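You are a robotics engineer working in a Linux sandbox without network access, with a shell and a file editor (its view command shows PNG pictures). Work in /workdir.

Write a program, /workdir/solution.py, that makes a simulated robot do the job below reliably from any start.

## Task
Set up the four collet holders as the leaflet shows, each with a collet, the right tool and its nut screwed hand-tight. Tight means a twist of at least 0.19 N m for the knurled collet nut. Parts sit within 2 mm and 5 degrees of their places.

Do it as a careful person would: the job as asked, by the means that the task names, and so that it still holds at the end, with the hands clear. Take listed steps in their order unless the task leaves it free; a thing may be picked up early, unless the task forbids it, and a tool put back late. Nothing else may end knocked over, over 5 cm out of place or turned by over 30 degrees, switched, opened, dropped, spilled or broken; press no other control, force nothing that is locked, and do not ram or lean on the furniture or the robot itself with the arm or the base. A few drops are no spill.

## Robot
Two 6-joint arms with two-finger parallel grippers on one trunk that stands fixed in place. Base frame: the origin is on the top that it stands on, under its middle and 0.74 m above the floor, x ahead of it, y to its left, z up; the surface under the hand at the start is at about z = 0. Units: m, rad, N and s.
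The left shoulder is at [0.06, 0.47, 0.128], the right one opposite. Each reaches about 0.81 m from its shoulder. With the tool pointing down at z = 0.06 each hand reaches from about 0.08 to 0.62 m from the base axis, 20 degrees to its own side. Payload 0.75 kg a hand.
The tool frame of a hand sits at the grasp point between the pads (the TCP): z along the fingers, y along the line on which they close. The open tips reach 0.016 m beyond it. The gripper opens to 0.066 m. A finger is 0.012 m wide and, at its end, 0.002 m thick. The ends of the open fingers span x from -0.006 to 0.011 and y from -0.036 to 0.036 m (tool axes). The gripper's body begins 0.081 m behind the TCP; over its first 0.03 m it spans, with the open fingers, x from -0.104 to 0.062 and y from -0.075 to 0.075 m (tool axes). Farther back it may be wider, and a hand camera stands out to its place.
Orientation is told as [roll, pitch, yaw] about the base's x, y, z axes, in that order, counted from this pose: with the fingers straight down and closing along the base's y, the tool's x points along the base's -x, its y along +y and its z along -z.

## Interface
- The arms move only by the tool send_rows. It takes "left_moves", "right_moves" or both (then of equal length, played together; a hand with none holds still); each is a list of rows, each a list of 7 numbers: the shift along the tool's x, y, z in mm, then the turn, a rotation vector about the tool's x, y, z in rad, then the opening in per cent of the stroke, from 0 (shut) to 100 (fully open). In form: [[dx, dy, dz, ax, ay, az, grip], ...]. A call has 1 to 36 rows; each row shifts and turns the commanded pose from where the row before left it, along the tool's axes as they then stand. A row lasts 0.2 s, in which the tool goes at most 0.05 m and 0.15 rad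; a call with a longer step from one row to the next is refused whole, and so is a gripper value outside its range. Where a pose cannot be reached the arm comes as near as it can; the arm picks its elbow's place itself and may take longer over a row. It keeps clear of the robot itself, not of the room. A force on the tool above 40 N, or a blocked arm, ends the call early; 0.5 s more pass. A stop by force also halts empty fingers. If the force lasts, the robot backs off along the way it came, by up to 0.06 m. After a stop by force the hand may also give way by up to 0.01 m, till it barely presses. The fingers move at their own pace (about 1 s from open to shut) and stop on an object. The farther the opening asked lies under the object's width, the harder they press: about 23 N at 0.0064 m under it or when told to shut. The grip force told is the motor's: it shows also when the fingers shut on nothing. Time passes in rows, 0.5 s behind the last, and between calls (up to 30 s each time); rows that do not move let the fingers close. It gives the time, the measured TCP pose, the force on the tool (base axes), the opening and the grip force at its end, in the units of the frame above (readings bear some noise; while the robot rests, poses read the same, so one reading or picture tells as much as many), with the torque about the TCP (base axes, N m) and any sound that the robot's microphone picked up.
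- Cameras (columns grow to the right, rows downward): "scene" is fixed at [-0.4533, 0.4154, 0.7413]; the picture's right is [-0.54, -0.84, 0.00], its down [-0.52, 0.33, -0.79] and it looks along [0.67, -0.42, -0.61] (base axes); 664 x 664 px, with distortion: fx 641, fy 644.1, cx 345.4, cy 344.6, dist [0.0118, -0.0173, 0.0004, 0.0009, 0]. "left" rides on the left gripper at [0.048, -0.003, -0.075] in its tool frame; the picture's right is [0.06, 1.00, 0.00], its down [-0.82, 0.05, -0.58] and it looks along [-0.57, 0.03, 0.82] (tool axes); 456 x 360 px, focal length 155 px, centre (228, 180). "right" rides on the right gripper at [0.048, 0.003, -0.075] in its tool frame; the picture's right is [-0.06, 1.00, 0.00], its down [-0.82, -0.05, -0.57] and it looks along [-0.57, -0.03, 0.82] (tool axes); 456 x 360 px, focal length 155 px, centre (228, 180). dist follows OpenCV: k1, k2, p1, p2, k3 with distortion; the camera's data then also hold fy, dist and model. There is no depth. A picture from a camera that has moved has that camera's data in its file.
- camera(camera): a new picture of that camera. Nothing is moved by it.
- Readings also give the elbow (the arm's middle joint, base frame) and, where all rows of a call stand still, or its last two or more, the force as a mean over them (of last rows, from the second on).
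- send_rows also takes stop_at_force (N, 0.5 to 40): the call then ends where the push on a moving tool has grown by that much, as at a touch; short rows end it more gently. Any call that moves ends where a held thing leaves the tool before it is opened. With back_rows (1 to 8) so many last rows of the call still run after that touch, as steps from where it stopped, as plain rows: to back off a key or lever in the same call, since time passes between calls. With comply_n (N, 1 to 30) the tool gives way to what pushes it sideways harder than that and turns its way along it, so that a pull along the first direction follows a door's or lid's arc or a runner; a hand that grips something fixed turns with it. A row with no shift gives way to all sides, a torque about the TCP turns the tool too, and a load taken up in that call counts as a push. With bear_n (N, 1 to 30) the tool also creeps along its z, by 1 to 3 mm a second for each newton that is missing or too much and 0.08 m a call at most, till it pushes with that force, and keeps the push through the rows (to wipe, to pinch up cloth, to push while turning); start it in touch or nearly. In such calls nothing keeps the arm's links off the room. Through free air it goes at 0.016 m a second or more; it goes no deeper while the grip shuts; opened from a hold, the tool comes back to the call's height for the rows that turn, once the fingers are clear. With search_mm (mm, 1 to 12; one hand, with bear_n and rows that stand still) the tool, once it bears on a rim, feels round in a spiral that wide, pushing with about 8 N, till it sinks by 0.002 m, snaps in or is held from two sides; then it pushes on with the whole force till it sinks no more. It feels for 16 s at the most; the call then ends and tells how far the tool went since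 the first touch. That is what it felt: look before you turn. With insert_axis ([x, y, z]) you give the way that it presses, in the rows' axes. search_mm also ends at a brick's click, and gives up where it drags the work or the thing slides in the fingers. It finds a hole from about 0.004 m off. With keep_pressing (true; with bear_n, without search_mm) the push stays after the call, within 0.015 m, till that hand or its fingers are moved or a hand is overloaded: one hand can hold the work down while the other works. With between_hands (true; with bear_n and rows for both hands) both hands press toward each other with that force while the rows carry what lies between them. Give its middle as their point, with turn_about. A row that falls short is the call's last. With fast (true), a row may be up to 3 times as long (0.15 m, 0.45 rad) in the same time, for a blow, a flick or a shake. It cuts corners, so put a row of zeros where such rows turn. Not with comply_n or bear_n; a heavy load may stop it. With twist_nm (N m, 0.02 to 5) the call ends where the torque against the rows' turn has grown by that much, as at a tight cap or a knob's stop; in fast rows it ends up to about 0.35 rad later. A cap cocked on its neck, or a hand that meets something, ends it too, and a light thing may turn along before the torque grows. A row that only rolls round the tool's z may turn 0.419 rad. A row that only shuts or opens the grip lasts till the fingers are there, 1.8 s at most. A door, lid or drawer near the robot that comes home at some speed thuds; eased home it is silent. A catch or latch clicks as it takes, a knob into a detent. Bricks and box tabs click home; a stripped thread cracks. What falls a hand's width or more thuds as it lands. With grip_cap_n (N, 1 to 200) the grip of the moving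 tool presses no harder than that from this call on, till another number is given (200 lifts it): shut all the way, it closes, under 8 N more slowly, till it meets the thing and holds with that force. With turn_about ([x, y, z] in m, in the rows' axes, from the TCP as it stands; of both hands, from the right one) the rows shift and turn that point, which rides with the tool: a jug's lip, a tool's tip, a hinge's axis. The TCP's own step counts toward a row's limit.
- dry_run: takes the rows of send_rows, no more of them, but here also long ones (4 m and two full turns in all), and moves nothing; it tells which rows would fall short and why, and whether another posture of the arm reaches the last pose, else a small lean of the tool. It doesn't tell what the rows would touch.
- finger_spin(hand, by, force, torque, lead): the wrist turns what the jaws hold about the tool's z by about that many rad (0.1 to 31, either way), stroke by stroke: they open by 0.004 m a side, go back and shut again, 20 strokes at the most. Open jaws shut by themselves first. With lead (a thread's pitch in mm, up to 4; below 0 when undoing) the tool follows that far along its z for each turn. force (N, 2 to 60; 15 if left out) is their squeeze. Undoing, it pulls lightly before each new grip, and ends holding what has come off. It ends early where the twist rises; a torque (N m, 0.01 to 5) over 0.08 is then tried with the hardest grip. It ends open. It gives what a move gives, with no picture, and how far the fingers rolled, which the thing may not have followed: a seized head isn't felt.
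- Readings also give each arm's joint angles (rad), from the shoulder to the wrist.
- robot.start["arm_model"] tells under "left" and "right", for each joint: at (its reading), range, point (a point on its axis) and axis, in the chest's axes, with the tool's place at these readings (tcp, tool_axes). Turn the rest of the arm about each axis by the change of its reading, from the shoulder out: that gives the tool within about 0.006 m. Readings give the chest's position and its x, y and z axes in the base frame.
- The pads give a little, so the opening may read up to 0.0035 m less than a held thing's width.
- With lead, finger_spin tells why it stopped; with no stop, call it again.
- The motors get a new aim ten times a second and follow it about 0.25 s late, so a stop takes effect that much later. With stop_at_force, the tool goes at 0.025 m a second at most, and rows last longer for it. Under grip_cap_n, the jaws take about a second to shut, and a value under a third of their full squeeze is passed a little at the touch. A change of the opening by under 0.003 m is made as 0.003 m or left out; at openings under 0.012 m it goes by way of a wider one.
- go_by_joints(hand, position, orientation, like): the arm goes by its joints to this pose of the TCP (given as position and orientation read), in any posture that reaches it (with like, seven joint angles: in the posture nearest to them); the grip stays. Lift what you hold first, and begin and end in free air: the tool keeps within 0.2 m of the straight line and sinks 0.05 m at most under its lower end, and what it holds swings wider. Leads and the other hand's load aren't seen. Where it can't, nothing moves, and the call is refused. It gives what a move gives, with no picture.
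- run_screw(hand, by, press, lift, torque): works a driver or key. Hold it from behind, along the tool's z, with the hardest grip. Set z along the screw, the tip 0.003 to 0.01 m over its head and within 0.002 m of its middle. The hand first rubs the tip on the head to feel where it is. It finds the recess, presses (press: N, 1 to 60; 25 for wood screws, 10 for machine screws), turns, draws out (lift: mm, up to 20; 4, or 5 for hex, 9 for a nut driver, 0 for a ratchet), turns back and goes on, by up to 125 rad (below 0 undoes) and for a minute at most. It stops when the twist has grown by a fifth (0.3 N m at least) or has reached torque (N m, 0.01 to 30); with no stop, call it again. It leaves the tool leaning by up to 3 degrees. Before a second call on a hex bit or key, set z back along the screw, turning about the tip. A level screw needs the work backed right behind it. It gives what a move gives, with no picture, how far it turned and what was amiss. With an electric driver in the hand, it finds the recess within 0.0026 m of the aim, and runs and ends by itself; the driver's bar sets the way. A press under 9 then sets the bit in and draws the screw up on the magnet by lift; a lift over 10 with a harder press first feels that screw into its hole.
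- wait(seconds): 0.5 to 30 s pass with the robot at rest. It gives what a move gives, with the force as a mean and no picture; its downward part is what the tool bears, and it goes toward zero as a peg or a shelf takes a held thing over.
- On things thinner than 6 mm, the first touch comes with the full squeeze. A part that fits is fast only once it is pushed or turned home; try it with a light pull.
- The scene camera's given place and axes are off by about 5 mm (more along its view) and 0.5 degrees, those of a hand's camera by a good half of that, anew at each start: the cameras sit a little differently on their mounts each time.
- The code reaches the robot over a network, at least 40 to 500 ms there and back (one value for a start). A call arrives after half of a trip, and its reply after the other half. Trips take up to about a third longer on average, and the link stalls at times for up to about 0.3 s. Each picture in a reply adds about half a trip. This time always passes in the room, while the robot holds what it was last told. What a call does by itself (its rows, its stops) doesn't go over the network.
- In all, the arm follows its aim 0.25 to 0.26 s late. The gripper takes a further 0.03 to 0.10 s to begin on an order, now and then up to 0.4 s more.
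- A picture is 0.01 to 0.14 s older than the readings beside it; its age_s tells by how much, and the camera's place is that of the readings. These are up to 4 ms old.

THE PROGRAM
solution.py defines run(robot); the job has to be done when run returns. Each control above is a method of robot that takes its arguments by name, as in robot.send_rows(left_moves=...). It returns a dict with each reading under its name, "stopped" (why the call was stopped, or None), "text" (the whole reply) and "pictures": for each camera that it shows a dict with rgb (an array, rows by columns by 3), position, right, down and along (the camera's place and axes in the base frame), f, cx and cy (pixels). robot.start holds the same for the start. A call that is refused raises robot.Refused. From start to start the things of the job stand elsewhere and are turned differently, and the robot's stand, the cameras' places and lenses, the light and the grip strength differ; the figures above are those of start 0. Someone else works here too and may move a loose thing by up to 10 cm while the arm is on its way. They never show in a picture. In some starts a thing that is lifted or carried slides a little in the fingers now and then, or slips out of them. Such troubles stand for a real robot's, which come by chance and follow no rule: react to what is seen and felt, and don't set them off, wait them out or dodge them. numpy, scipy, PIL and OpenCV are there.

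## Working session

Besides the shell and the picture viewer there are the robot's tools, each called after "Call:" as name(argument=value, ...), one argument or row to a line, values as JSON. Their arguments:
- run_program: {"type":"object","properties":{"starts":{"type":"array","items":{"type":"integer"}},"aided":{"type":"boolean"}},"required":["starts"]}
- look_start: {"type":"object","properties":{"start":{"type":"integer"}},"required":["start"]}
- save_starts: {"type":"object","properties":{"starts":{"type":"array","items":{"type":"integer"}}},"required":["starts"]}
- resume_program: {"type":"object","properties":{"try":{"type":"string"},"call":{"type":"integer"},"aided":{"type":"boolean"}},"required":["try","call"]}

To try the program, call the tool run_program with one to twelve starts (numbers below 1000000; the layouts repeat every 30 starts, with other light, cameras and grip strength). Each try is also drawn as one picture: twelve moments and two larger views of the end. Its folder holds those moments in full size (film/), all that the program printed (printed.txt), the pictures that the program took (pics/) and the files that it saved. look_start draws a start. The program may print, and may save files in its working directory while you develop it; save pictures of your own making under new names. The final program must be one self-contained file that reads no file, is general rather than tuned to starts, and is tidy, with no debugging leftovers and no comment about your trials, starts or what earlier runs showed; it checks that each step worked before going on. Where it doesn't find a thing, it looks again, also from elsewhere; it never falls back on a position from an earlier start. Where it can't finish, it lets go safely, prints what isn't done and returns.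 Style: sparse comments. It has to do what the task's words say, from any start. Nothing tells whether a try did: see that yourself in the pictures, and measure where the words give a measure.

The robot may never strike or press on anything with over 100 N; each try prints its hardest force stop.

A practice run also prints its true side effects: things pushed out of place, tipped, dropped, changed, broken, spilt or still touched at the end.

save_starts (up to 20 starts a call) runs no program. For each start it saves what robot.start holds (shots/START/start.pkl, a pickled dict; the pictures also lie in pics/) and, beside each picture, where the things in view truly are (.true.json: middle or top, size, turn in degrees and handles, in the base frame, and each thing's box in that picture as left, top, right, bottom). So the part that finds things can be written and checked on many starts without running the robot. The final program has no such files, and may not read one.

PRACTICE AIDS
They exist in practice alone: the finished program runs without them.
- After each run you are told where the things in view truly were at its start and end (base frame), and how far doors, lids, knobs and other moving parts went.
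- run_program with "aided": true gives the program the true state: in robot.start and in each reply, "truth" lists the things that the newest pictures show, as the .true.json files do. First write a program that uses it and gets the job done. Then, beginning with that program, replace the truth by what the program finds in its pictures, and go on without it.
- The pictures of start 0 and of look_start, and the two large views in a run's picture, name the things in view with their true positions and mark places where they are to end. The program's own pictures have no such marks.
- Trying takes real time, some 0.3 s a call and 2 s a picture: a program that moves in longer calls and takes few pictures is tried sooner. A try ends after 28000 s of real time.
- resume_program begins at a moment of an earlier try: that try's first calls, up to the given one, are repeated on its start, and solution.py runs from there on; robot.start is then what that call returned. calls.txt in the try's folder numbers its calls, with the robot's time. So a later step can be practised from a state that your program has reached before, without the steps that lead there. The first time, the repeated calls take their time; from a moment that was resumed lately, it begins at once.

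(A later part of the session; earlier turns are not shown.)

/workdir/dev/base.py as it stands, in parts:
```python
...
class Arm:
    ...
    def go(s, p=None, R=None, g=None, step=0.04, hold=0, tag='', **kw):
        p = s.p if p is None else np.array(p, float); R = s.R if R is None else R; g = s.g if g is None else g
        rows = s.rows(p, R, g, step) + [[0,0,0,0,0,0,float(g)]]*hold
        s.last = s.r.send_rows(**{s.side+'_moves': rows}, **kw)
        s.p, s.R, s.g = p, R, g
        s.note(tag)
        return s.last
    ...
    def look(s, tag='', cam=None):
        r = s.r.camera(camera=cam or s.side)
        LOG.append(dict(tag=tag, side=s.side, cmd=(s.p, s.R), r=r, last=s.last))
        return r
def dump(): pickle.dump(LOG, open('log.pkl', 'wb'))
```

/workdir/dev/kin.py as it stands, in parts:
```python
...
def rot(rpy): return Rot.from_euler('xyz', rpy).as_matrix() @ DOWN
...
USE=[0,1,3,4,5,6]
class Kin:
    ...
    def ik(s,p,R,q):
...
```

Call:
run_program(
  starts=[0],
)

```text
start 0: the program ran to its end; ended at 163 s after 152 calls; force stops 0; side effects: none; picture: runs/004_start0/film.png
truly, at the start (base frame, m): collet middle [0.176, 0.364, 0.027], turned -101.0 degrees; spot drill middle [0.307, -0.229, 0.043], turned -71.0 degrees; collet middle [0.121, 0.234, 0.017], turned -143.0 degrees; twist drill middle [0.274, -0.297, 0.05], turned -31.0 degrees; collet middle [0.364, 0.3, 0.017], turned -99.0 degrees; countersink middle [0.325, -0.28, 0.044], turned 9.0 degrees; collet middle [0.219, 0.301, 0.027], turned -50.0 degrees; reamer middle [0.256, -0.246, 0.048], turned 49.0 degrees; knurled collet nut middle [0.202, 0.113, 0.012], turned 52.0 degrees; knurled collet nut middle [0.12, 0.163, 0.012], turned 42.0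 degrees; knurled collet nut middle [0.192, -0.033, 0.012], turned -76.0 degrees; knurled collet nut middle [0.093, -0.075, 0.012], turned -138.0 degrees; collet block middle [0.197, 0.333, 0.01], turned -101.0 degrees; tool block middle [0.29, -0.263, 0.016], turned -71.0 degrees; leaflet middle [0.536, 0.043, 0.133], turned -78.0 degrees
truly, at the end (base frame, m): collet middle [0.176, 0.364, 0.027], turned -101.0 degrees; spot drill middle [0.307, -0.229, 0.043], turned -71.0 degrees; collet middle [0.121, 0.234, 0.017], turned -143.0 degrees; twist drill middle [0.274, -0.297, 0.05], turned -31.0 degrees; collet middle [0.364, 0.3, 0.017], turned -99.0 degrees; countersink middle [0.325, -0.28, 0.044], turned 9.0 degrees; collet middle [0.219, 0.301, 0.027], turned -50.0 degrees; reamer middle [0.256, -0.246, 0.048], turned 49.0 degrees; knurled collet nut middle [0.202, 0.113, 0.012], turned 52.0 degrees; knurled collet nut middle [0.12, 0.163, 0.012], turned 42.0 degrees; knurled collet nut middle [0.192, -0.033, 0.012], turned -76.0 degrees; knurled collet nut middle [0.093, -0.075, 0.012], turned -138.0 degrees; collet block middle [0.197, 0.333, 0.01], turned -101.0 degrees; leaflet middle [0.536, 0.043, 0.133], turned -78.0 degrees; tool block middle [0.29, -0.263, 0.016], turned -71.0 degrees
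[]
j5 left t 143.6 cmd [0.28 0.12 0.16] err mm [ 1.1 -0.1 -2.9] deg [ 0.63 -0.4   0.29] F [1.0, -2.6, 0.8] T [-0.04, -0.03, 0.02] w 0.066 0.0 None []
j5 left t 144.6 cmd [0.28 0.12 0.16] err mm [ 1.1 -0.1 -2.9] deg [ 0.57 -0.4   0.17] F [-0.7, 0.2, -1.1] T [-0.1, -0.07, 0.0] w 0.066 0.1 None []
j5 left t 145.7 cmd [0.28 0.12 0.16] err mm [ 1.1 -0.1 -2.9] deg [ 0.57 -0.4   0.4 ] F [0.9, -0.3, -1.3] T [-0.08, -0.06, 0.01] w 0.066 0.1 None []
j5 left t 146.7 cmd [0.28 0.12 0.16] err mm [ 1.1 -0.1 -2.9] deg [ 0.57 -0.29  0.35] F [1.2, -1.7, 0.4] T [0.14, 0.05, -0.01] w 0.066 0.1 None []
j5 left t 147.7 cmd [0.28 0.12 0.16] err mm [ 1.1  0.  -2.9] deg [ 0.63 -0.29  0.29] F [0.7, -1.6, 1.2] T [0.12, 0.06, 0.03] w 0.066 0.1 None []
j5 left t 148.8 cmd [0.28 0.12 0.16] err mm [ 1.1  0.  -3. ] deg [ 0.63 -0.3   0.23] F [1.6, -0.6, 1.1] T [0.1, 0.02, 0.0] w 0.066 0.2 None []
j5 left t 149.8 cmd [0.28 0.12 0.16] err mm [ 1.  0. -3.] deg [ 0.63 -0.29  0.  ] F [0.8, -1.6, 0.2] T [0.1, 0.04, 0.0] w 0.066 0.0 None []
j5 left t 150.9 cmd [0.28 0.12 0.16] err mm [ 1.  0. -3.] deg [ 0.63 -0.29 -0.23] F [0.9, -1.1, 0.3] T [0.1, 0.04, -0.04] w 0.066 0.0 None []
j5 left t 151.9 cmd [0.28 0.12 0.16] err mm [ 1.   0.  -3.1] deg [ 0.57 -0.29 -0.06] F [1.0, 0.2, -1.0] T [-0.11, -0.04, -0.01] w 0.066 0.1 None []
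j5 left t 153.0 cmd [0.28 0.12 0.16] err mm [ 1. -0. -3.] deg [ 0.57 -0.29 -0.29] F [0.8, -0.6, -0.7] T [-0.07, -0.05, -0.02] w 0.066 0.1 None []
wait left t 154.8 cmd [0.28 0.12 0.16] err mm [ 1. -0. -3.] deg [ 0.57 -0.29 -0.29] F [0.1, 0.3, -0.8] T [-0.06, -0.06, -0.03] w 0.066 0.1 None []
wait left t 156.7 cmd [0.28 0.12 0.16] err mm [ 0.9 -0.  -2.9] deg [ 0.57 -0.29 -0.29] F [0.3, 0.2, -0.1] T [-0.06, -0.06, -0.01] w 0.066 0.0 None []
wait left t 158.5 cmd [0.28 0.12 0.16] err mm [ 0.9 -0.  -2.9] deg [ 0.57 -0.29 -0.29] F [-0.2, -0.5, 0.4] T [-0.01, -0.02, -0.03] w 0.066 0.0 None []
still left t 159.5 cmd [0.28 0.12 0.16] err mm [ 0.9 -0.  -2.8] deg [ 0.57 -0.29 -0.29] F [0.3, 0.0, -0.1] T [-0.08, -0.03, -0.01] w 0.066 0.2 None []
still left t 160.6 cmd [0.28 0.12 0.16] err mm [ 0.9 -0.  -2.8] deg [ 0.57 -0.29 -0.29] F [0.0, 0.2, 0.4] T [-0.05, -0.03, 0.02] w 0.066 0.0 None []
still left t 161.7 cmd [0.28 0.12 0.16] err mm [ 0.9 -0.  -2.8] deg [ 0.57 -0.29 -0.29] F [0.4, -0.1, 0.0] T [-0.06, -0.04, 0.0] w 0.066 0.0 None []
still left t 162.7 cmd [0.28 0.12 0.16] err mm [ 0.9 -0.  -2.8] deg [ 0.57 -0.29 -0.29] F [0.6, -0.7, 0.1] T [-0.05, -0.06, 0.0] w 0.066 0.0 None []
```

```bash
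cd /workdir; python3 -c "import matplotlib" ; cat > dev/plot.py <<'EOF'
import numpy as np, cv2
COL=[(200,0,0),(0,0,220),(0,150,0),(0,140,255),(160,0,160),(120,120,0),(0,0,0),(128,128,128)]
def panel(series,title='',w=600,h=300,lines=True):
    im=np.full((h,w,3),255,np.uint8)
    S=[(np.arange(len(s)),np.array(s,float)) if not isinstance(s,tuple) else (np.array(s[0],float),np.array(s[1],float)) for s in series]
    X=np.concatenate([s[0] for s in S]);Y=np.concatenate([s[1] for s in S])
    x0,x1,y0,y1=np.nanmin(X),np.nanmax(X)+1e-9,np.nanmin(Y),np.nanmax(Y)+1e-9
    f=lambda x,y:(int(50+(x-x0)/(x1-x0)*(w-60)),int(h-20-(y-y0)/(y1-y0)*(h-40)))
    for y in np.linspace(y0,y1,5):
        cv2.line(im,f(x0,y),f(x1,y),(225,225,225));cv2.putText(im,'%.3g'%y,(2,f(x0,y)[1]+4),0,.4,(0,0,0))
    for x in np.linspace(x0,x1,5): cv2.putText(im,'%.3g'%x,(f(x,y0)[0]-15,h-4),0,.4,(0,0,0))
    if y0<0<y1: cv2.line(im,f(x0,0),f(x1,0),(150,150,150))
    for i,(x,y) in enumerate(S):
        P=[f(a,b) for a,b in zip(x,y) if np.isfinite(b)]
        for p in P: cv2.circle(im,p,2,COL[i%8],-1)
        if lines: cv2.polylines(im,[np.array(P)],False,COL[i%8],1)
    cv2.putText(im,title,(60,14),0,.5,(0,0,0));return im
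def grid(ims,n,name=None):
    ims=list(ims)
    H=max(i.shape[0] for i in ims);W=max(i.shape[1] for i in ims)
    ims=[cv2.copyMakeBorder(i if i.ndim==3 else cv2.cvtColor(i,cv2.COLOR_GRAY2BGR),0,H-i.shape[0],0,W-i.shape[1],0) for i in ims]
    while len(ims)%n: ims.append(ims[0]*0)
    g=np.vstack([np.hstack(ims[i:i+n]) for i in range(0,len(ims),n)])
    if name: cv2.imwrite(name,g)
    return g
EOF
cat > dev/an2.py <<'EOF'
import sys,pickle; sys.path.insert(0,'dev')
from kin import *
from plot import *
st=pickle.load(open('shots/0/start.pkl','rb'))
K=Kin(st,'left');C=[];M=[]
for e in pickle.load(open(sys.argv[1],'rb')):
    r=e['r']
    if 'left_position' not in r: continue
    q=np.array(r['left_joint angles'])[USE]
    C.append(K.ik(*e['cmd'],q));M.append(q)
C=np.array(C);M=np.array(M)
grid([panel([(C[:,j]-C[0,j])*1000,(M[:,j]-C[0,j])*1000],'j%d'%j,900,300) for j in range(6)],2,'v/a.png')
EOF
python3 dev/an2.py runs/004_start0/log.pkl
```

```text
Traceback (most recent call last):
  File "<string>", line 1, in <module>
    import matplotlib
ModuleNotFoundError: No module named 'matplotlib'
```

View /workdir/v/a.png

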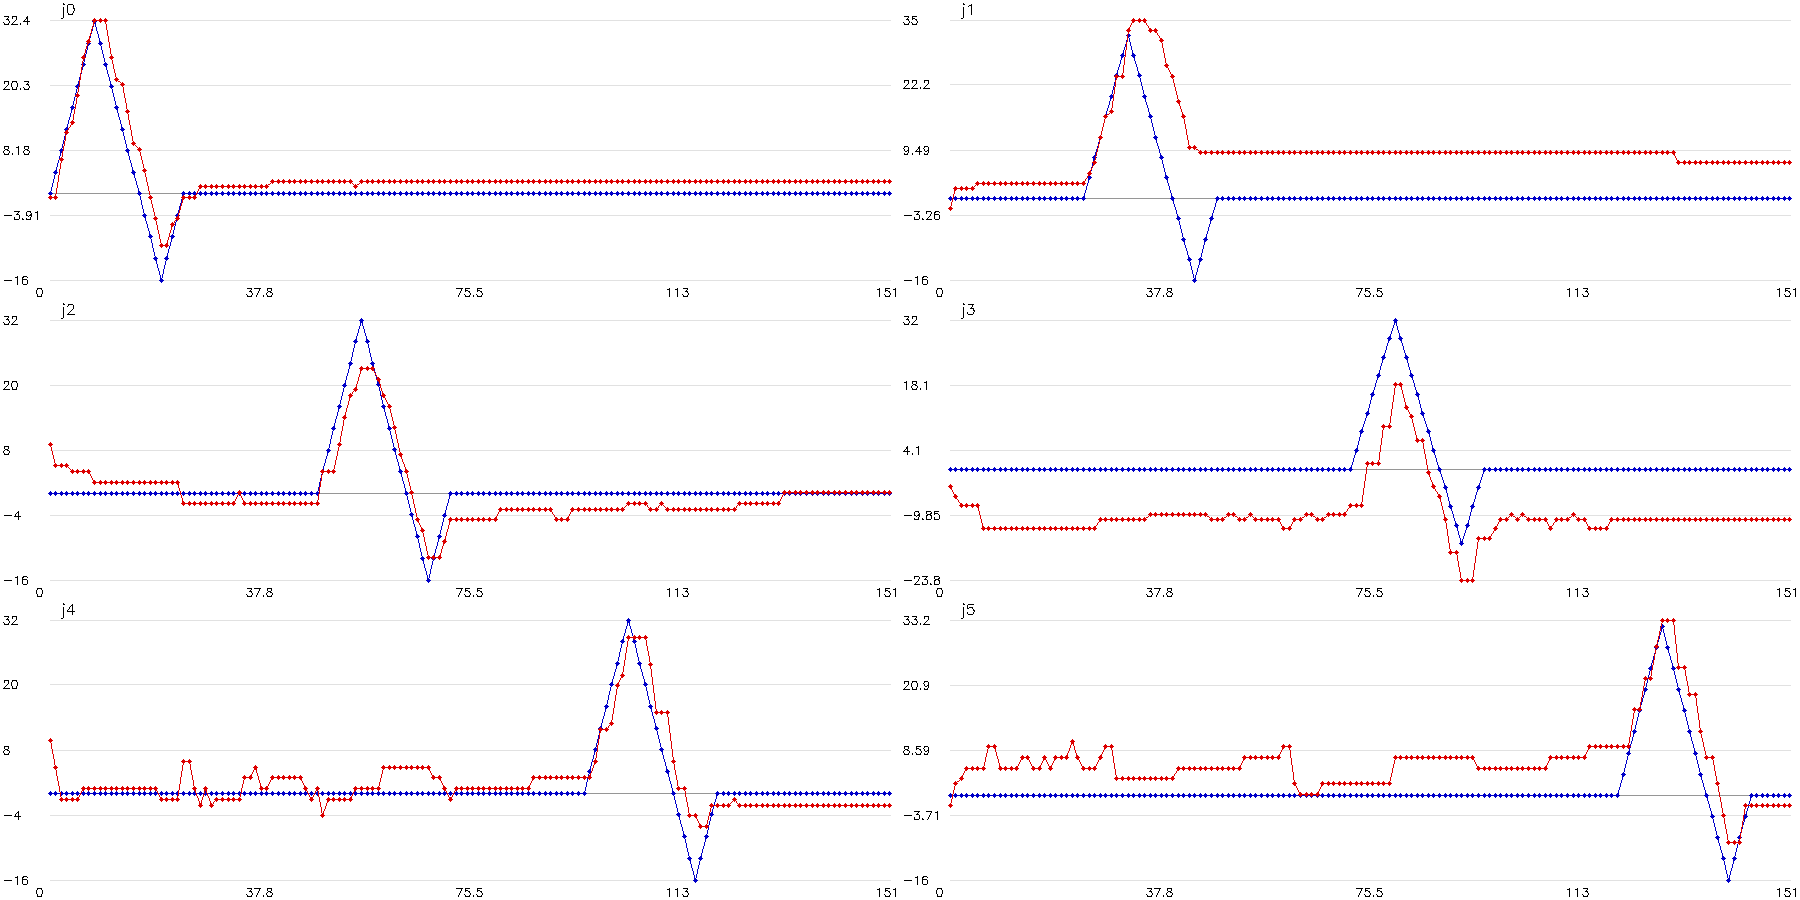

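```bash
cd /workdir; (cat dev/kin.py; cat dev/base.py) > solution.py; cat >> solution.py <<'EOF'
def run(robot):
    L, R = Arm(robot, 'left'), Arm(robot, 'right')
    for A, s in ((L, 1), (R, -1)):
        poses = [(0.28,0.30,0.22,0,0,0),(0.22,0.25,0.14,0,0,0),(0.15,0.30,0.14,0,0,-.5),(0.36,0.28,0.14,0,0,0),(0.28,0.2,0.14,0,0,0),(0.28,0.12,0.20,0,0,0),(0.28,0.12,0.12,0,0,0),
                 (0.28,0.12,0.12,0,0,-.6),(0.28,0.12,0.12,0,0,-1.2),(0.28,0.12,0.12,0,0,.6),(0.28,0.04,0.11,0,0,0),(0.28,-0.04,0.11,0,0,0),(0.28,-0.04,0.18,0,0,-.5),(0.27,-0.1,0.12,0,0,-.5),
                 (0.2,0.0,0.15,0,-.4,0),(0.2,0.05,0.15,0,0,0),(0.14,0.1,0.15,0,0,-.6),(0.2,0.1,0.08,0,0,0),(0.2,0.1,0.2,0,.4,0),(0.3,0.15,0.2,-.4,0,0),(0.3,0.1,0.2,.4,0,0),(0.28,0.3,0.2,0,0,0)]
        for x,y,z,a,b,c in poses:
            A.go([x,s*y,z], rot([a*s,b,c*s]), hold=2); A.look()
        A.go([0.3,s*0.45,0.25], rot([0,0,0]))
    dump()
EOF
```

```text
(no output)
```

Call:
run_program(
  starts=[0,13],
  aided=true,
)

```text
start 0: the program ran to its end; ended at 119 s after 90 calls; force stops 0; side effects: none; picture: runs/005_start0/film.png
truly, at the start (base frame, m): collet middle [0.176, 0.364, 0.027], turned -101.0 degrees; spot drill middle [0.307, -0.229, 0.043], turned -71.0 degrees; collet middle [0.121, 0.234, 0.017], turned -143.0 degrees; twist drill middle [0.274, -0.297, 0.05], turned -31.0 degrees; collet middle [0.364, 0.3, 0.017], turned -99.0 degrees; countersink middle [0.325, -0.28, 0.044], turned 9.0 degrees; collet middle [0.219, 0.301, 0.027], turned -50.0 degrees; reamer middle [0.256, -0.246, 0.048], turned 49.0 degrees; knurled collet nut middle [0.202, 0.113, 0.012], turned 52.0 degrees; knurled collet nut middle [0.12, 0.163, 0.012], turned 42.0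 degrees; knurled collet nut middle [0.192, -0.033, 0.012], turned -76.0 degrees; knurled collet nut middle [0.093, -0.075, 0.012], turned -138.0 degrees; collet block middle [0.197, 0.333, 0.01], turned -101.0 degrees; tool block middle [0.29, -0.263, 0.016], turned -71.0 degrees; leaflet middle [0.536, 0.043, 0.133], turned -78.0 degrees
truly, at the end (base frame, m): collet middle [0.176, 0.364, 0.027], turned -101.0 degrees; spot drill middle [0.307, -0.229, 0.043], turned -71.0 degrees; collet middle [0.121, 0.234, 0.017], turned -143.0 degrees; twist drill middle [0.274, -0.297, 0.05], turned -31.0 degrees; collet middle [0.364, 0.3, 0.017], turned -99.0 degrees; countersink middle [0.325, -0.28, 0.044], turned 9.0 degrees; collet middle [0.219, 0.301, 0.027], turned -50.0 degrees; reamer middle [0.256, -0.246, 0.048], turned 49.0 degrees; knurled collet nut middle [0.202, 0.113, 0.012], turned 52.0 degrees; knurled collet nut middle [0.12, 0.163, 0.012], turned 42.0 degrees; knurled collet nut middle [0.192, -0.033, 0.012], turned -76.0 degrees; knurled collet nut middle [0.093, -0.075, 0.012], turned -138.0 degrees; collet block middle [0.197, 0.333, 0.01], turned -101.0 degrees; tool block middle [0.29, -0.263, 0.016], turned -71.0 degrees
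12] err mm [ 0.7 -0.4  0.8] deg [-0.4 -0.8  0.4] F [0.2, 0.5, 4.0] T [-0.13, 0.18, -0.02] w 0.066 0.0 None []
 right t 79.3 cmd [ 0.28 -0.12  0.12] err mm [ 0.6 -1.  -2.2] deg [-0.69 -0.61  0.11] F [-0.2, 0.0, 0.7] T [-0.15, 0.12, -0.04] w 0.066 0.0 None []
 right t 82.0 cmd [ 0.28 -0.12  0.12] err mm [ 0.3 -1.3 -2.9] deg [-0.84 -0.41 -0.17] F [-2.0, -2.4, 0.3] T [-0.02, 0.07, -0.04] w 0.066 0.0 None []
 right t 86.5 cmd [ 0.28 -0.12  0.12] err mm [ 0.6 -1.1 -2.7] deg [-0.94 -0.47  0.34] F [-2.8, -3.9, -1.7] T [0.12, -0.08, 0.04] w 0.066 0.0 None []
 right t 89.2 cmd [ 0.28 -0.04  0.11] err mm [ 0.8 -2.  -4.4] deg [-0.8  -0.57 -0.  ] F [-4.8, -9.4, -0.5] T [0.2, -0.02, -0.01] w 0.066 0.0 None []
 right t 91.3 cmd [0.28 0.04 0.11] err mm [ 0.5 -1.7 -4.8] deg [-0.8  -0.58  0.4 ] F [-6.5, -14.1, -2.4] T [0.23, 0.01, 0.01] w 0.066 0.0 None []
 right t 93.5 cmd [0.28 0.04 0.18] err mm [  0.6  -0.7 -14.5] deg [-0.97 -0.49 -3.67] F [-1.2, -4.9, 0.7] T [0.17, 0.03, 0.02] w 0.066 0.1 None []
 right t 95.0 cmd [0.27 0.1  0.12] err mm [ 10.6 -60.2  41.6] deg [-1.13 -0.44 -3.55] F [-1.1, -5.4, 0.2] T [-0.08, 0.08, 0.02] w 0.066 0.0 None []
 right t 97.9 cmd [ 0.2  -0.    0.15] err mm [  2.7 -51.5  35.8] deg [-1.64 -0.37 -3.1 ] F [2.0, 11.3, 1.8] T [-0.03, 0.1, 0.01] w 0.066 0.1 None []
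 right t 100.4 cmd [ 0.2  -0.05  0.15] err mm [  1.7 -51.4  39.3] deg [-1.23 -0.76 -3.68] F [3.6, 9.4, 1.1] T [0.16, -0.15, -0.01] w 0.066 0.0 None []
 right t 103.1 cmd [ 0.14 -0.1   0.15] err mm [ -1.2 -48.7  40.3] deg [-1.41 -0.77 -3.61] F [2.0, 8.1, 1.2] T [0.06, -0.09, 0.0] w 0.066 0.0 None []
 right t 105.8 cmd [ 0.2  -0.1   0.08] err mm [ -3.6 -54.   47.3] deg [-0.31 -0.91 -3.1 ] F [0.5, 1.0, 4.3] T [-0.16, 0.12, -0.01] w 0.066 0.0 None []
 right t 108.3 cmd [ 0.2 -0.1  0.2] err mm [ -3.9 -56.   43.2] deg [-0.76 -0.66 -3.3 ] F [-4.1, -5.7, -4.3] T [0.08, -0.19, -0.02] w 0.066 0.1 None []
 right t 110.9 cmd [ 0.3  -0.15  0.2 ] err mm [ -5.5 -59.2  43.1] deg [-1.43  0.04 -3.49] F [5.2, 4.8, 2.7] T [-0.23, 0.08, 0.04] w 0.066 0.0 None []
 right t 114.0 cmd [ 0.3 -0.1  0.2] err mm [ -3.6 -60.8  44.4] deg [-0.47 -0.27 -3.38] F [-5.1, -9.1, -4.9] T [0.2, 0.01, 0.05] w 0.066 0.1 None []
 right t 117.0 cmd [ 0.28 -0.3   0.2 ] err mm [-15.1 -56.   47.3] deg [-0.81 -0.26 -3.61] F [3.8, 3.4, 3.7] T [-0.19, 0.13, -0.03] w 0.066 0.0 None []
 right t 119.1 cmd [ 0.3  -0.45  0.25] err mm [-27.3 -58.2  45.6] deg [-0.18 -0.34 -3.67] F [-4.9, 0.7, -6.0] T [-0.14, -0.15, -0.04] w 0.066 0.1 None []

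start 13: the program ran to its end; ended at 89 s after 90 calls; force stops 0; side effects: none; picture: runs/005_start13/film.png
truly, at the start (base frame, m): collet middle [0.191, 0.303, 0.027], turned -77.0 degrees; spot drill middle [0.251, -0.245, 0.043], turned -89.0 degrees; collet middle [0.36, 0.176, 0.017], turned 152.0 degrees; twist drill middle [0.198, -0.3, 0.05], turned -49.0 degrees; collet middle [0.397, 0.339, 0.017], turned 55.0 degrees; countersink middle [0.252, -0.299, 0.044], turned -9.0 degrees; collet middle [0.437, 0.102, 0.017], turned 32.0 degrees; reamer middle [0.197, -0.246, 0.048], turned 31.0 degrees; knurled collet nut middle [0.228, 0.15, 0.012], turned -123.0 degrees; knurled collet nut middle [0.178, 0.007, 0.012], turned -168.0 degrees; knurled collet nut middle [0.227, -0.078, 0.012], turned 49.0 degrees; knurled collet nut middle [0.135, -0.136, 0.012], turned 16.0 degrees; collet block middle [0.223, 0.283, 0.01], turned -77.0 degrees; tool block middle [0.225, -0.273, 0.016], turned -89.0 degrees; leaflet middle [0.615, 0.097, 0.133], turned -104.0 degrees
truly, at the end (base frame, m): collet middle [0.191, 0.303, 0.027], turned -77.0 degrees; spot drill middle [0.251, -0.245, 0.043], turned -89.0 degrees; collet middle [0.36, 0.176, 0.017], turned 152.0 degrees; twist drill middle [0.198, -0.3, 0.05], turned -49.0 degrees; collet middle [0.397, 0.339, 0.017], turned 55.0 degrees; countersink middle [0.252, -0.299, 0.044], turned -9.0 degrees; collet middle [0.437, 0.102, 0.017], turned 32.0 degrees; reamer middle [0.197, -0.246, 0.048], turned 31.0 degrees; knurled collet nut middle [0.228, 0.15, 0.012], turned -123.0 degrees; knurled collet nut middle [0.178, 0.007, 0.012], turned -168.0 degrees; knurled collet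 nut middle [0.227, -0.078, 0.012], turned 49.0 degrees; knurled collet nut middle [0.135, -0.136, 0.012], turned 16.0 degrees; collet block middle [0.223, 0.283, 0.01], turned -77.0 degrees; tool block middle [0.225, -0.273, 0.016], turned -89.0 degrees
rr mm [1.  0.7 4.6] deg [ 0.8 -0.4  0. ] F [1.2, 0.2, 3.5] T [-0.18, 0.16, -0.01] w 0.0659 0.0 None []
 right t 59.0 cmd [ 0.28 -0.12  0.12] err mm [0.3 0.4 2.2] deg [ 0.35 -0.11 -0.4 ] F [0.7, 1.4, 1.5] T [-0.16, 0.09, -0.01] w 0.0659 0.1 None []
 right t 61.1 cmd [ 0.28 -0.12  0.12] err mm [-0.2 -0.8  2.1] deg [ 0.15  0.06 -0.34] F [-2.0, -2.9, -0.4] T [0.06, 0.01, -0.06] w 0.0659 0.1 None []
 right t 64.9 cmd [ 0.28 -0.12  0.12] err mm [ 0.1 -0.5  2.1] deg [ 0.09 -0.06  0.06] F [0.7, 0.7, 1.4] T [-0.01, 0.07, -0.02] w 0.0659 0.1 None []
 right t 67.0 cmd [ 0.28 -0.04  0.11] err mm [ 0.2 -0.4  2.7] deg [ 0.11 -0.11 -0.23] F [-4.8, -9.9, -2.3] T [0.22, -0.02, -0.05] w 0.0659 0.1 None []
 right t 68.5 cmd [0.28 0.04 0.11] err mm [-0.1 -0.8  4.2] deg [ 0.   -0.11  0.29] F [-8.1, -16.9, -3.4] T [0.22, -0.05, -0.01] w 0.0659 0.1 None []
 right t 69.9 cmd [0.28 0.04 0.18] err mm [  0.6  -0.2 -10. ] deg [-0.03 -0.2  -6.13] F [-2.5, -7.0, -2.0] T [0.19, -0.02, 0.0] w 0.0659 0.1 None []
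 right t 71.0 cmd [0.27 0.1  0.12] err mm [ 10.8 -58.9  46.2] deg [-0.16 -0.2  -6.13] F [-0.8, -5.2, 0.7] T [0.11, 0.03, 0.02] w 0.0659 0.1 None []
 right t 73.3 cmd [ 0.2  -0.    0.15] err mm [  1.5 -50.6  34.9] deg [-0.8  -0.14 -5.55] F [2.1, 12.1, 2.3] T [-0.18, 0.08, -0.1] w 0.0659 0.2 None []
 right t 75.1 cmd [ 0.2  -0.05  0.15] err mm [ -3.2 -49.4  36.5] deg [-0.43 -0.49 -6.02] F [3.2, 10.3, 1.6] T [0.17, -0.13, 0.03] w 0.0659 0.1 None []
 right t 77.2 cmd [ 0.14 -0.1   0.15] err mm [ -6.4 -43.5  36.4] deg [-0.42 -0.52 -5.9 ] F [1.3, 9.1, 2.5] T [-0.2, 0.12, -0.01] w 0.0659 0.1 None []
 right t 79.2 cmd [ 0.2  -0.1   0.08] err mm [ -9.7 -50.4  43.3] deg [ 0.55 -0.54 -5.61] F [-0.7, -0.5, 2.1] T [0.16, -0.07, 0.0] w 0.0659 0.1 None []
 right t 81.1 cmd [ 0.2 -0.1  0.2] err mm [-12.8 -52.7  41.3] deg [-0.03 -0.52 -5.79] F [-3.3, -5.7, -3.0] T [0.04, -0.14, -0.05] w 0.0659 0.1 None []
 right t 83.1 cmd [ 0.3  -0.15  0.2 ] err mm [-14.1 -58.5  39.9] deg [-0.2   0.53 -5.61] F [5.4, 4.6, 3.3] T [-0.19, 0.1, 0.09] w 0.0659 0.1 None []
 right t 85.6 cmd [ 0.3 -0.1  0.2] err mm [-12.9 -62.3  41.4] deg [ 0.22 -0.13 -5.73] F [-4.6, -9.0, -5.4] T [0.19, -0.06, 0.04] w 0.0659 0.0 None []
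 right t 87.8 cmd [ 0.28 -0.3   0.2 ] err mm [-30.1 -58.5  41.6] deg [ 0.52  0.15 -5.62] F [5.6, 2.9, 3.3] T [-0.14, 0.07, -0.03] w 0.0659 0.0 None []
 right t 89.3 cmd [ 0.3  -0.45  0.25] err mm [-46.3 -60.8  38.1] deg [ 1.04  0.12 -5.73] F [-4.7, 1.0, -5.6] T [-0.1, -0.15, -0.03] w 0.0659 0.1 None []
```

```bash
cd /workdir; python3 -c "
import sys;sys.path.insert(0,'dev')
import cv2,glob,numpy as np
from plot import *
f=sorted(glob.glob('runs/005_start0/pics/*[t].png'))[2:]
ims=[]
for x in f:
    im=cv2.imread(x);cv2.putText(im,x.split('/')[-1][:5],(5,350),0,.7,(0,0,255),2);ims.append(im)
grid([ims[i] for i in [0,1,2,4,6,7,8,9,10,17,18,19,22,23,26,28]],4,'v/a.png')
"
```

```text
(no output)
```

View /workdir/v/a.png

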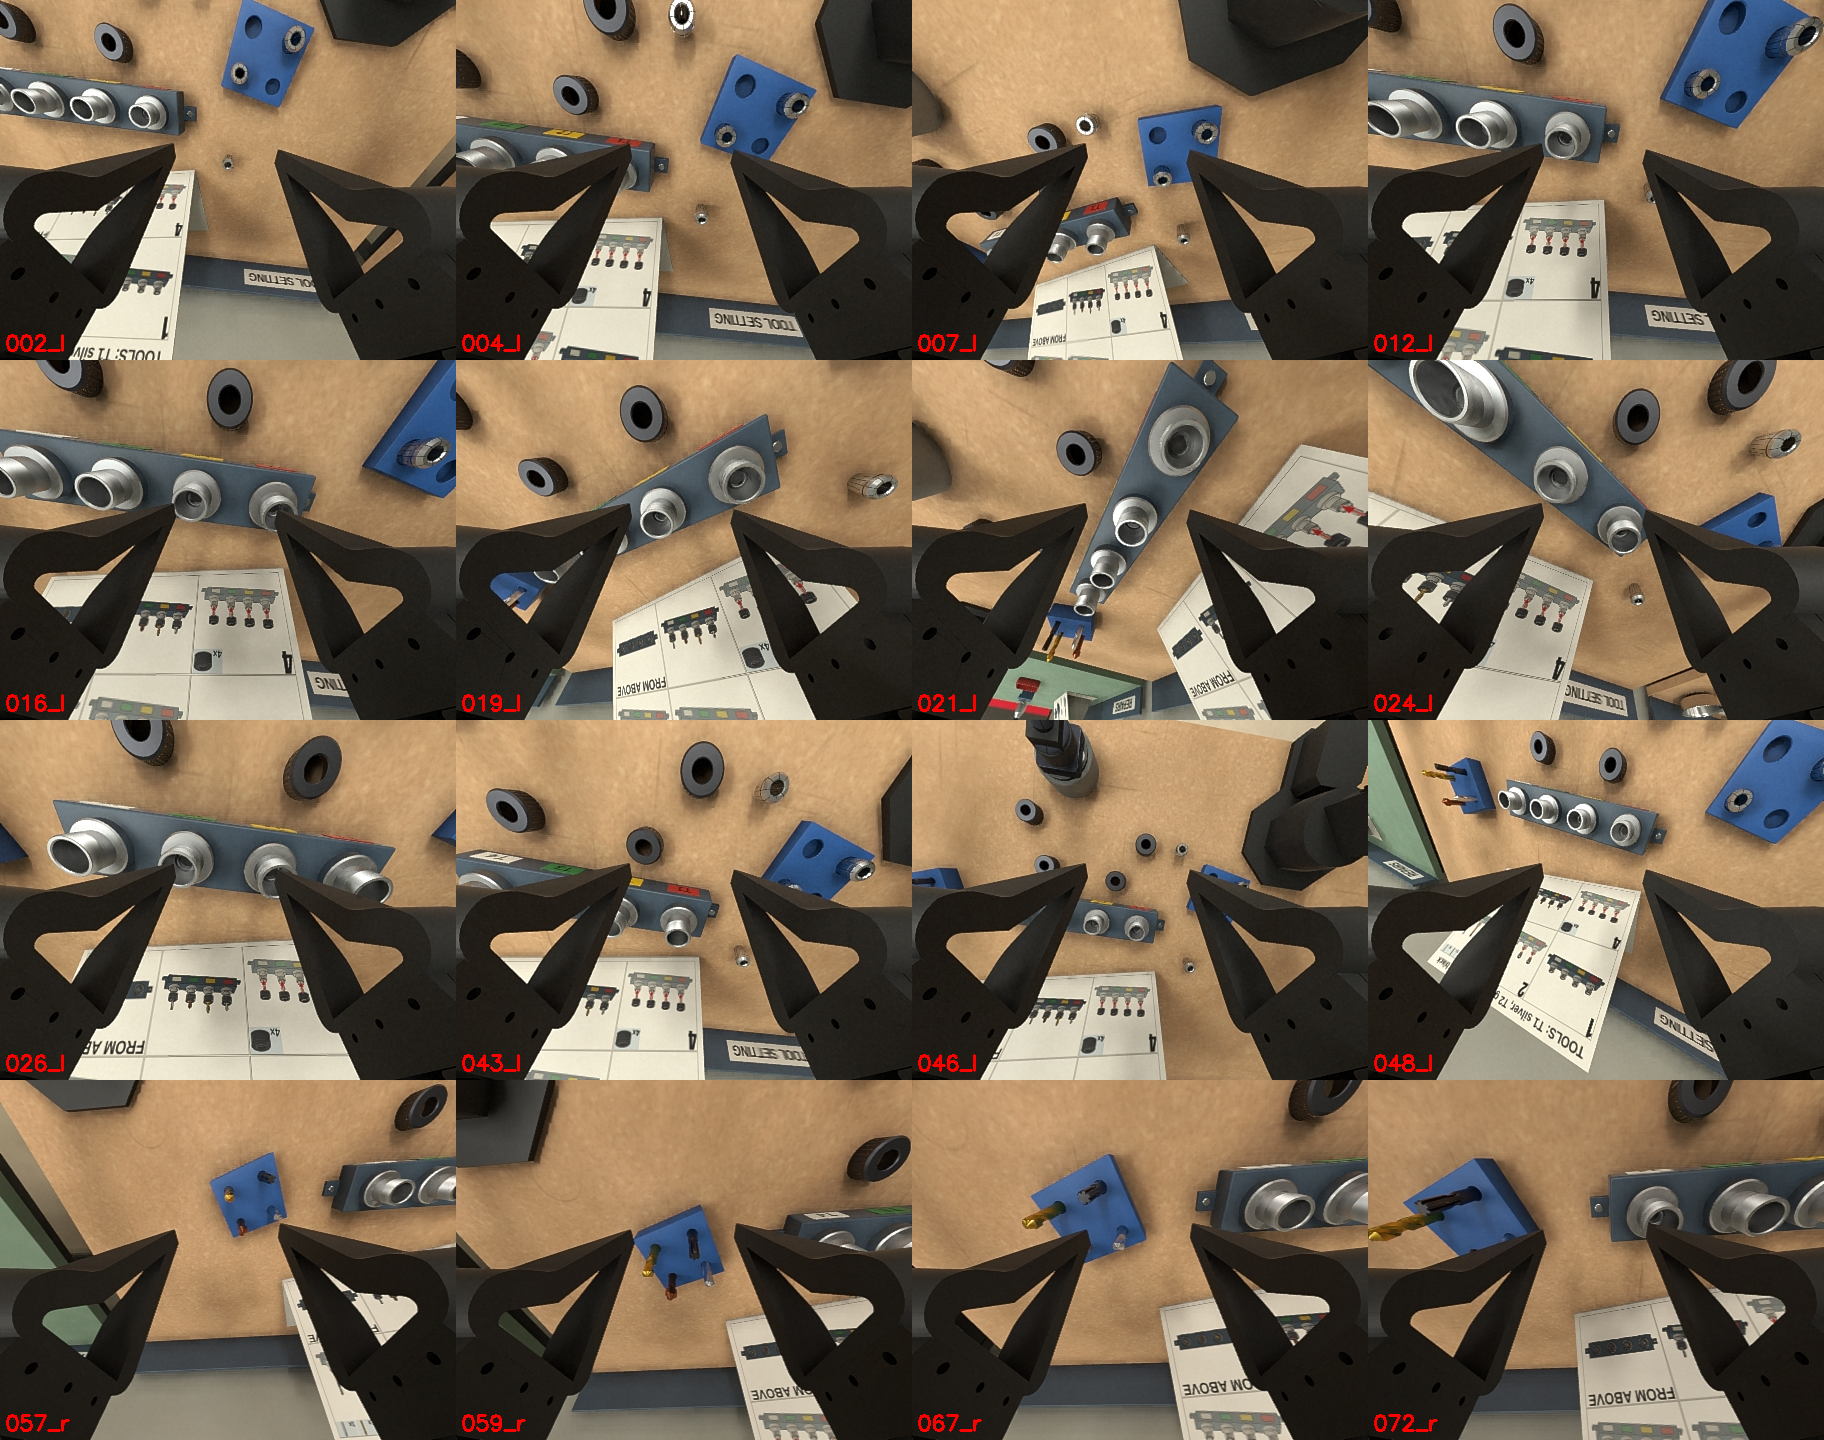

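```bash
cd /workdir; python3 -c "
import sys;sys.path.insert(0,'dev')
import cv2,glob,numpy as np
from plot import *
def z(n,x,y,w=120,h=100,f=5,d='runs/005_start0'):
    im=cv2.imread(glob.glob(f'{d}/pics/{n}_*t.png')[0]);return cv2.resize(im[y:y+h,x:x+w],None,fx=f,fy=f,interpolation=cv2.INTER_CUBIC)
grid([z('021',210,30),z('026',30,80),z('024',20,0),z('016',336,40),z('019',336,80),z('026',250,5),z('072',0,80),z('059',160,120),z('067',100,80)],3,'v/a.png')
"
```

```text
(no output)
```

View /workdir/v/a.png

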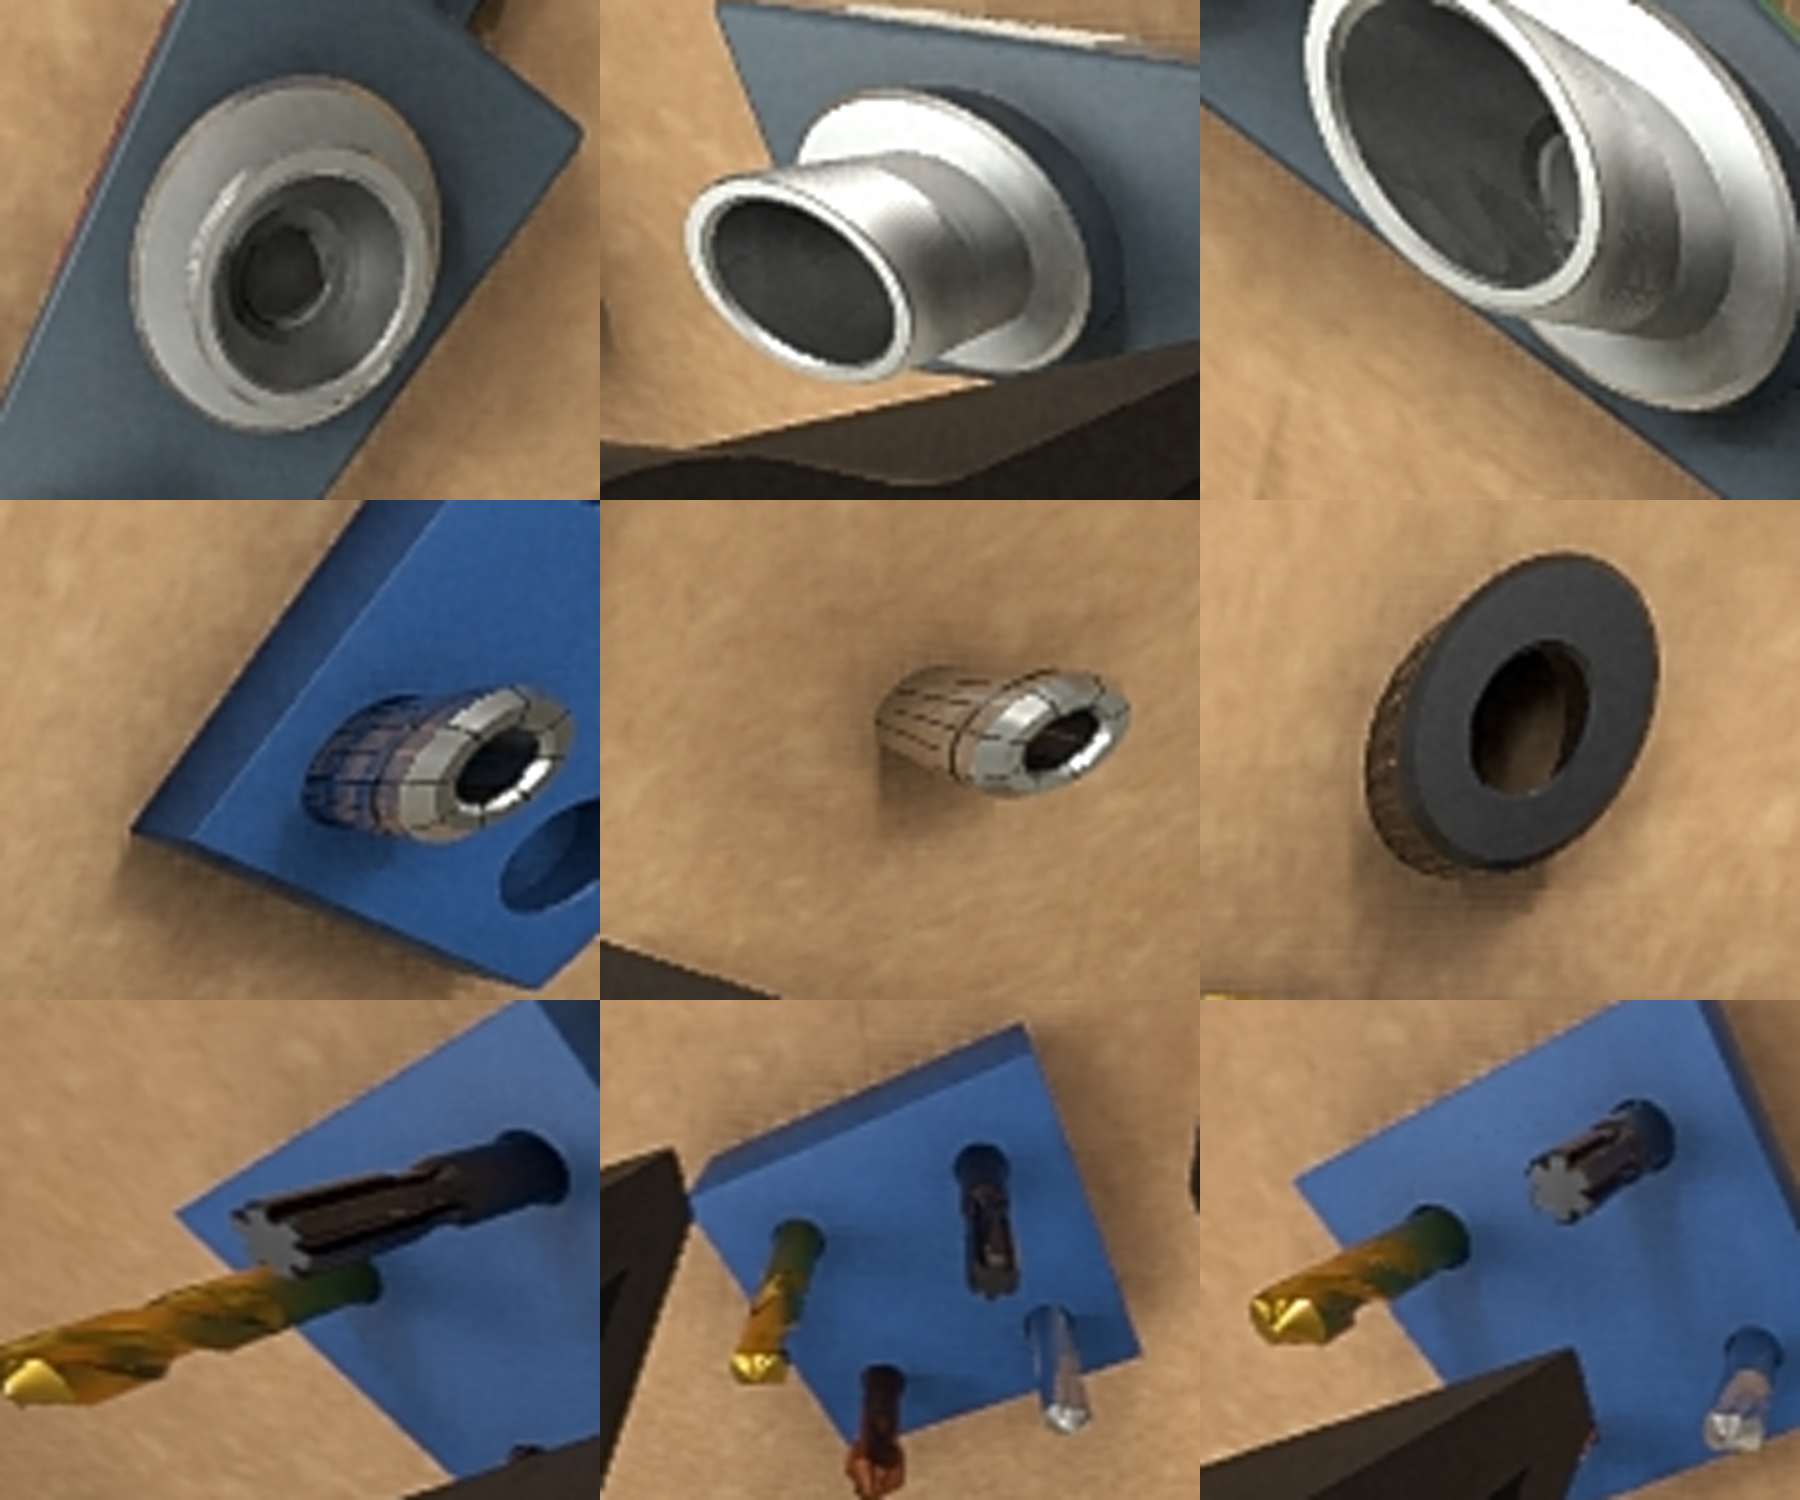

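```bash
cd /workdir; cat > dev/an3.py <<'EOF'
import sys,pickle,json; sys.path.insert(0,'dev')
from kin import *
np.set_printoptions(suppress=True,precision=4)
def ray(p,uv):
    d=p['right']*(uv[0]-p['cx'])/p['f']+p['down']*(uv[1]-p['cy'])/p.get('fy',p['f'])+p['along'];return d/np.linalg.norm(d)
def tri(obs):
    A=np.zeros((3,3));b=np.zeros(3)
    for p,uv in obs:
        d=ray(p,uv);M=np.eye(3)-np.outer(d,d);A+=M;b+=M@p['position']
    return np.linalg.solve(A,b)
p=pickle.load(open('shots/0/start.pkl','rb'))['pictures']['scene']
def at(uv,z):
    d=ray(p,uv);return p['position']+d*(z-p['position'][2])/d[2]
U=lambda x,y:((x+.5)/3.5-.5+90,(y+.5)/3.5-.5+270)
b=at(U(434,601),0);print('corner bottom',b, at(U(1017,358),0))
for z in [.03,.035,.04,.045,.05]: print(z,at(U(422,547),z),at(U(368,466),z),at(U(1019,308),z))
for z in [.07,.08,.09,.1]: print(z,[at(U(*u),z)[:2] for u in [(465,405),(626,342),(777,283),(919,229)]])
for z in [.05,.055,.06]: print(z,[at(U(*u),z)[:2] for u in [(472,455),(630,391),(779,332),(918,276)]])
print(at(U(658,722),.024),at(U(958,449),.024))
EOF
python3 dev/an3.py
```

```text
corner bottom [0.2591 0.2115 0.    ] [ 0.2575 -0.1085  0.    ]
0.03 [0.2637 0.2112 0.03  ] [0.3263 0.2117 0.03  ] [ 0.2603 -0.1105  0.03  ]
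0.035 [0.2587 0.2127 0.035 ] [0.3209 0.2131 0.035 ] [ 0.2552 -0.1068  0.035 ]
0.04 [0.2536 0.2141 0.04  ] [0.3154 0.2145 0.04  ] [ 0.2502 -0.1031  0.04  ]
0.045 [0.2486 0.2155 0.045 ] [0.3099 0.216  0.045 ] [ 0.2452 -0.0994  0.045 ]
0.05 [0.2435 0.217  0.05  ] [0.3044 0.2174 0.05  ] [ 0.2402 -0.0957  0.05  ]
0.07 [array([0.297 , 0.1708]), array([0.2978, 0.089 ]), array([0.2986, 0.0071]), array([ 0.2983, -0.0745])]
0.08 [array([0.2859, 0.1745]), array([0.2866, 0.0939]), array([0.2874, 0.0131]), array([ 0.2871, -0.0672])]
0.09 [array([0.2747, 0.1781]), array([0.2755, 0.0988]), array([0.2762, 0.0192]), array([ 0.2759, -0.06  ])]
0.1 [array([0.2635, 0.1817]), array([0.2643, 0.1036]), array([0.265 , 0.0253]), array([ 0.2647, -0.0527])]
0.05 [array([0.286 , 0.1747]), array([0.2871, 0.094 ]), array([0.2873, 0.0132]), array([ 0.2881, -0.0675])]
0.055 [array([0.2807, 0.1765]), array([0.2817, 0.0964]), array([0.2819, 0.0161]), array([ 0.2828, -0.0641])]
0.06 [array([0.2753, 0.1782]), array([0.2764, 0.0987]), array([0.2766, 0.019 ]), array([ 0.2774, -0.0606])]
[0.1227 0.1669 0.024 ] [ 0.1948 -0.0301  0.024 ]
```

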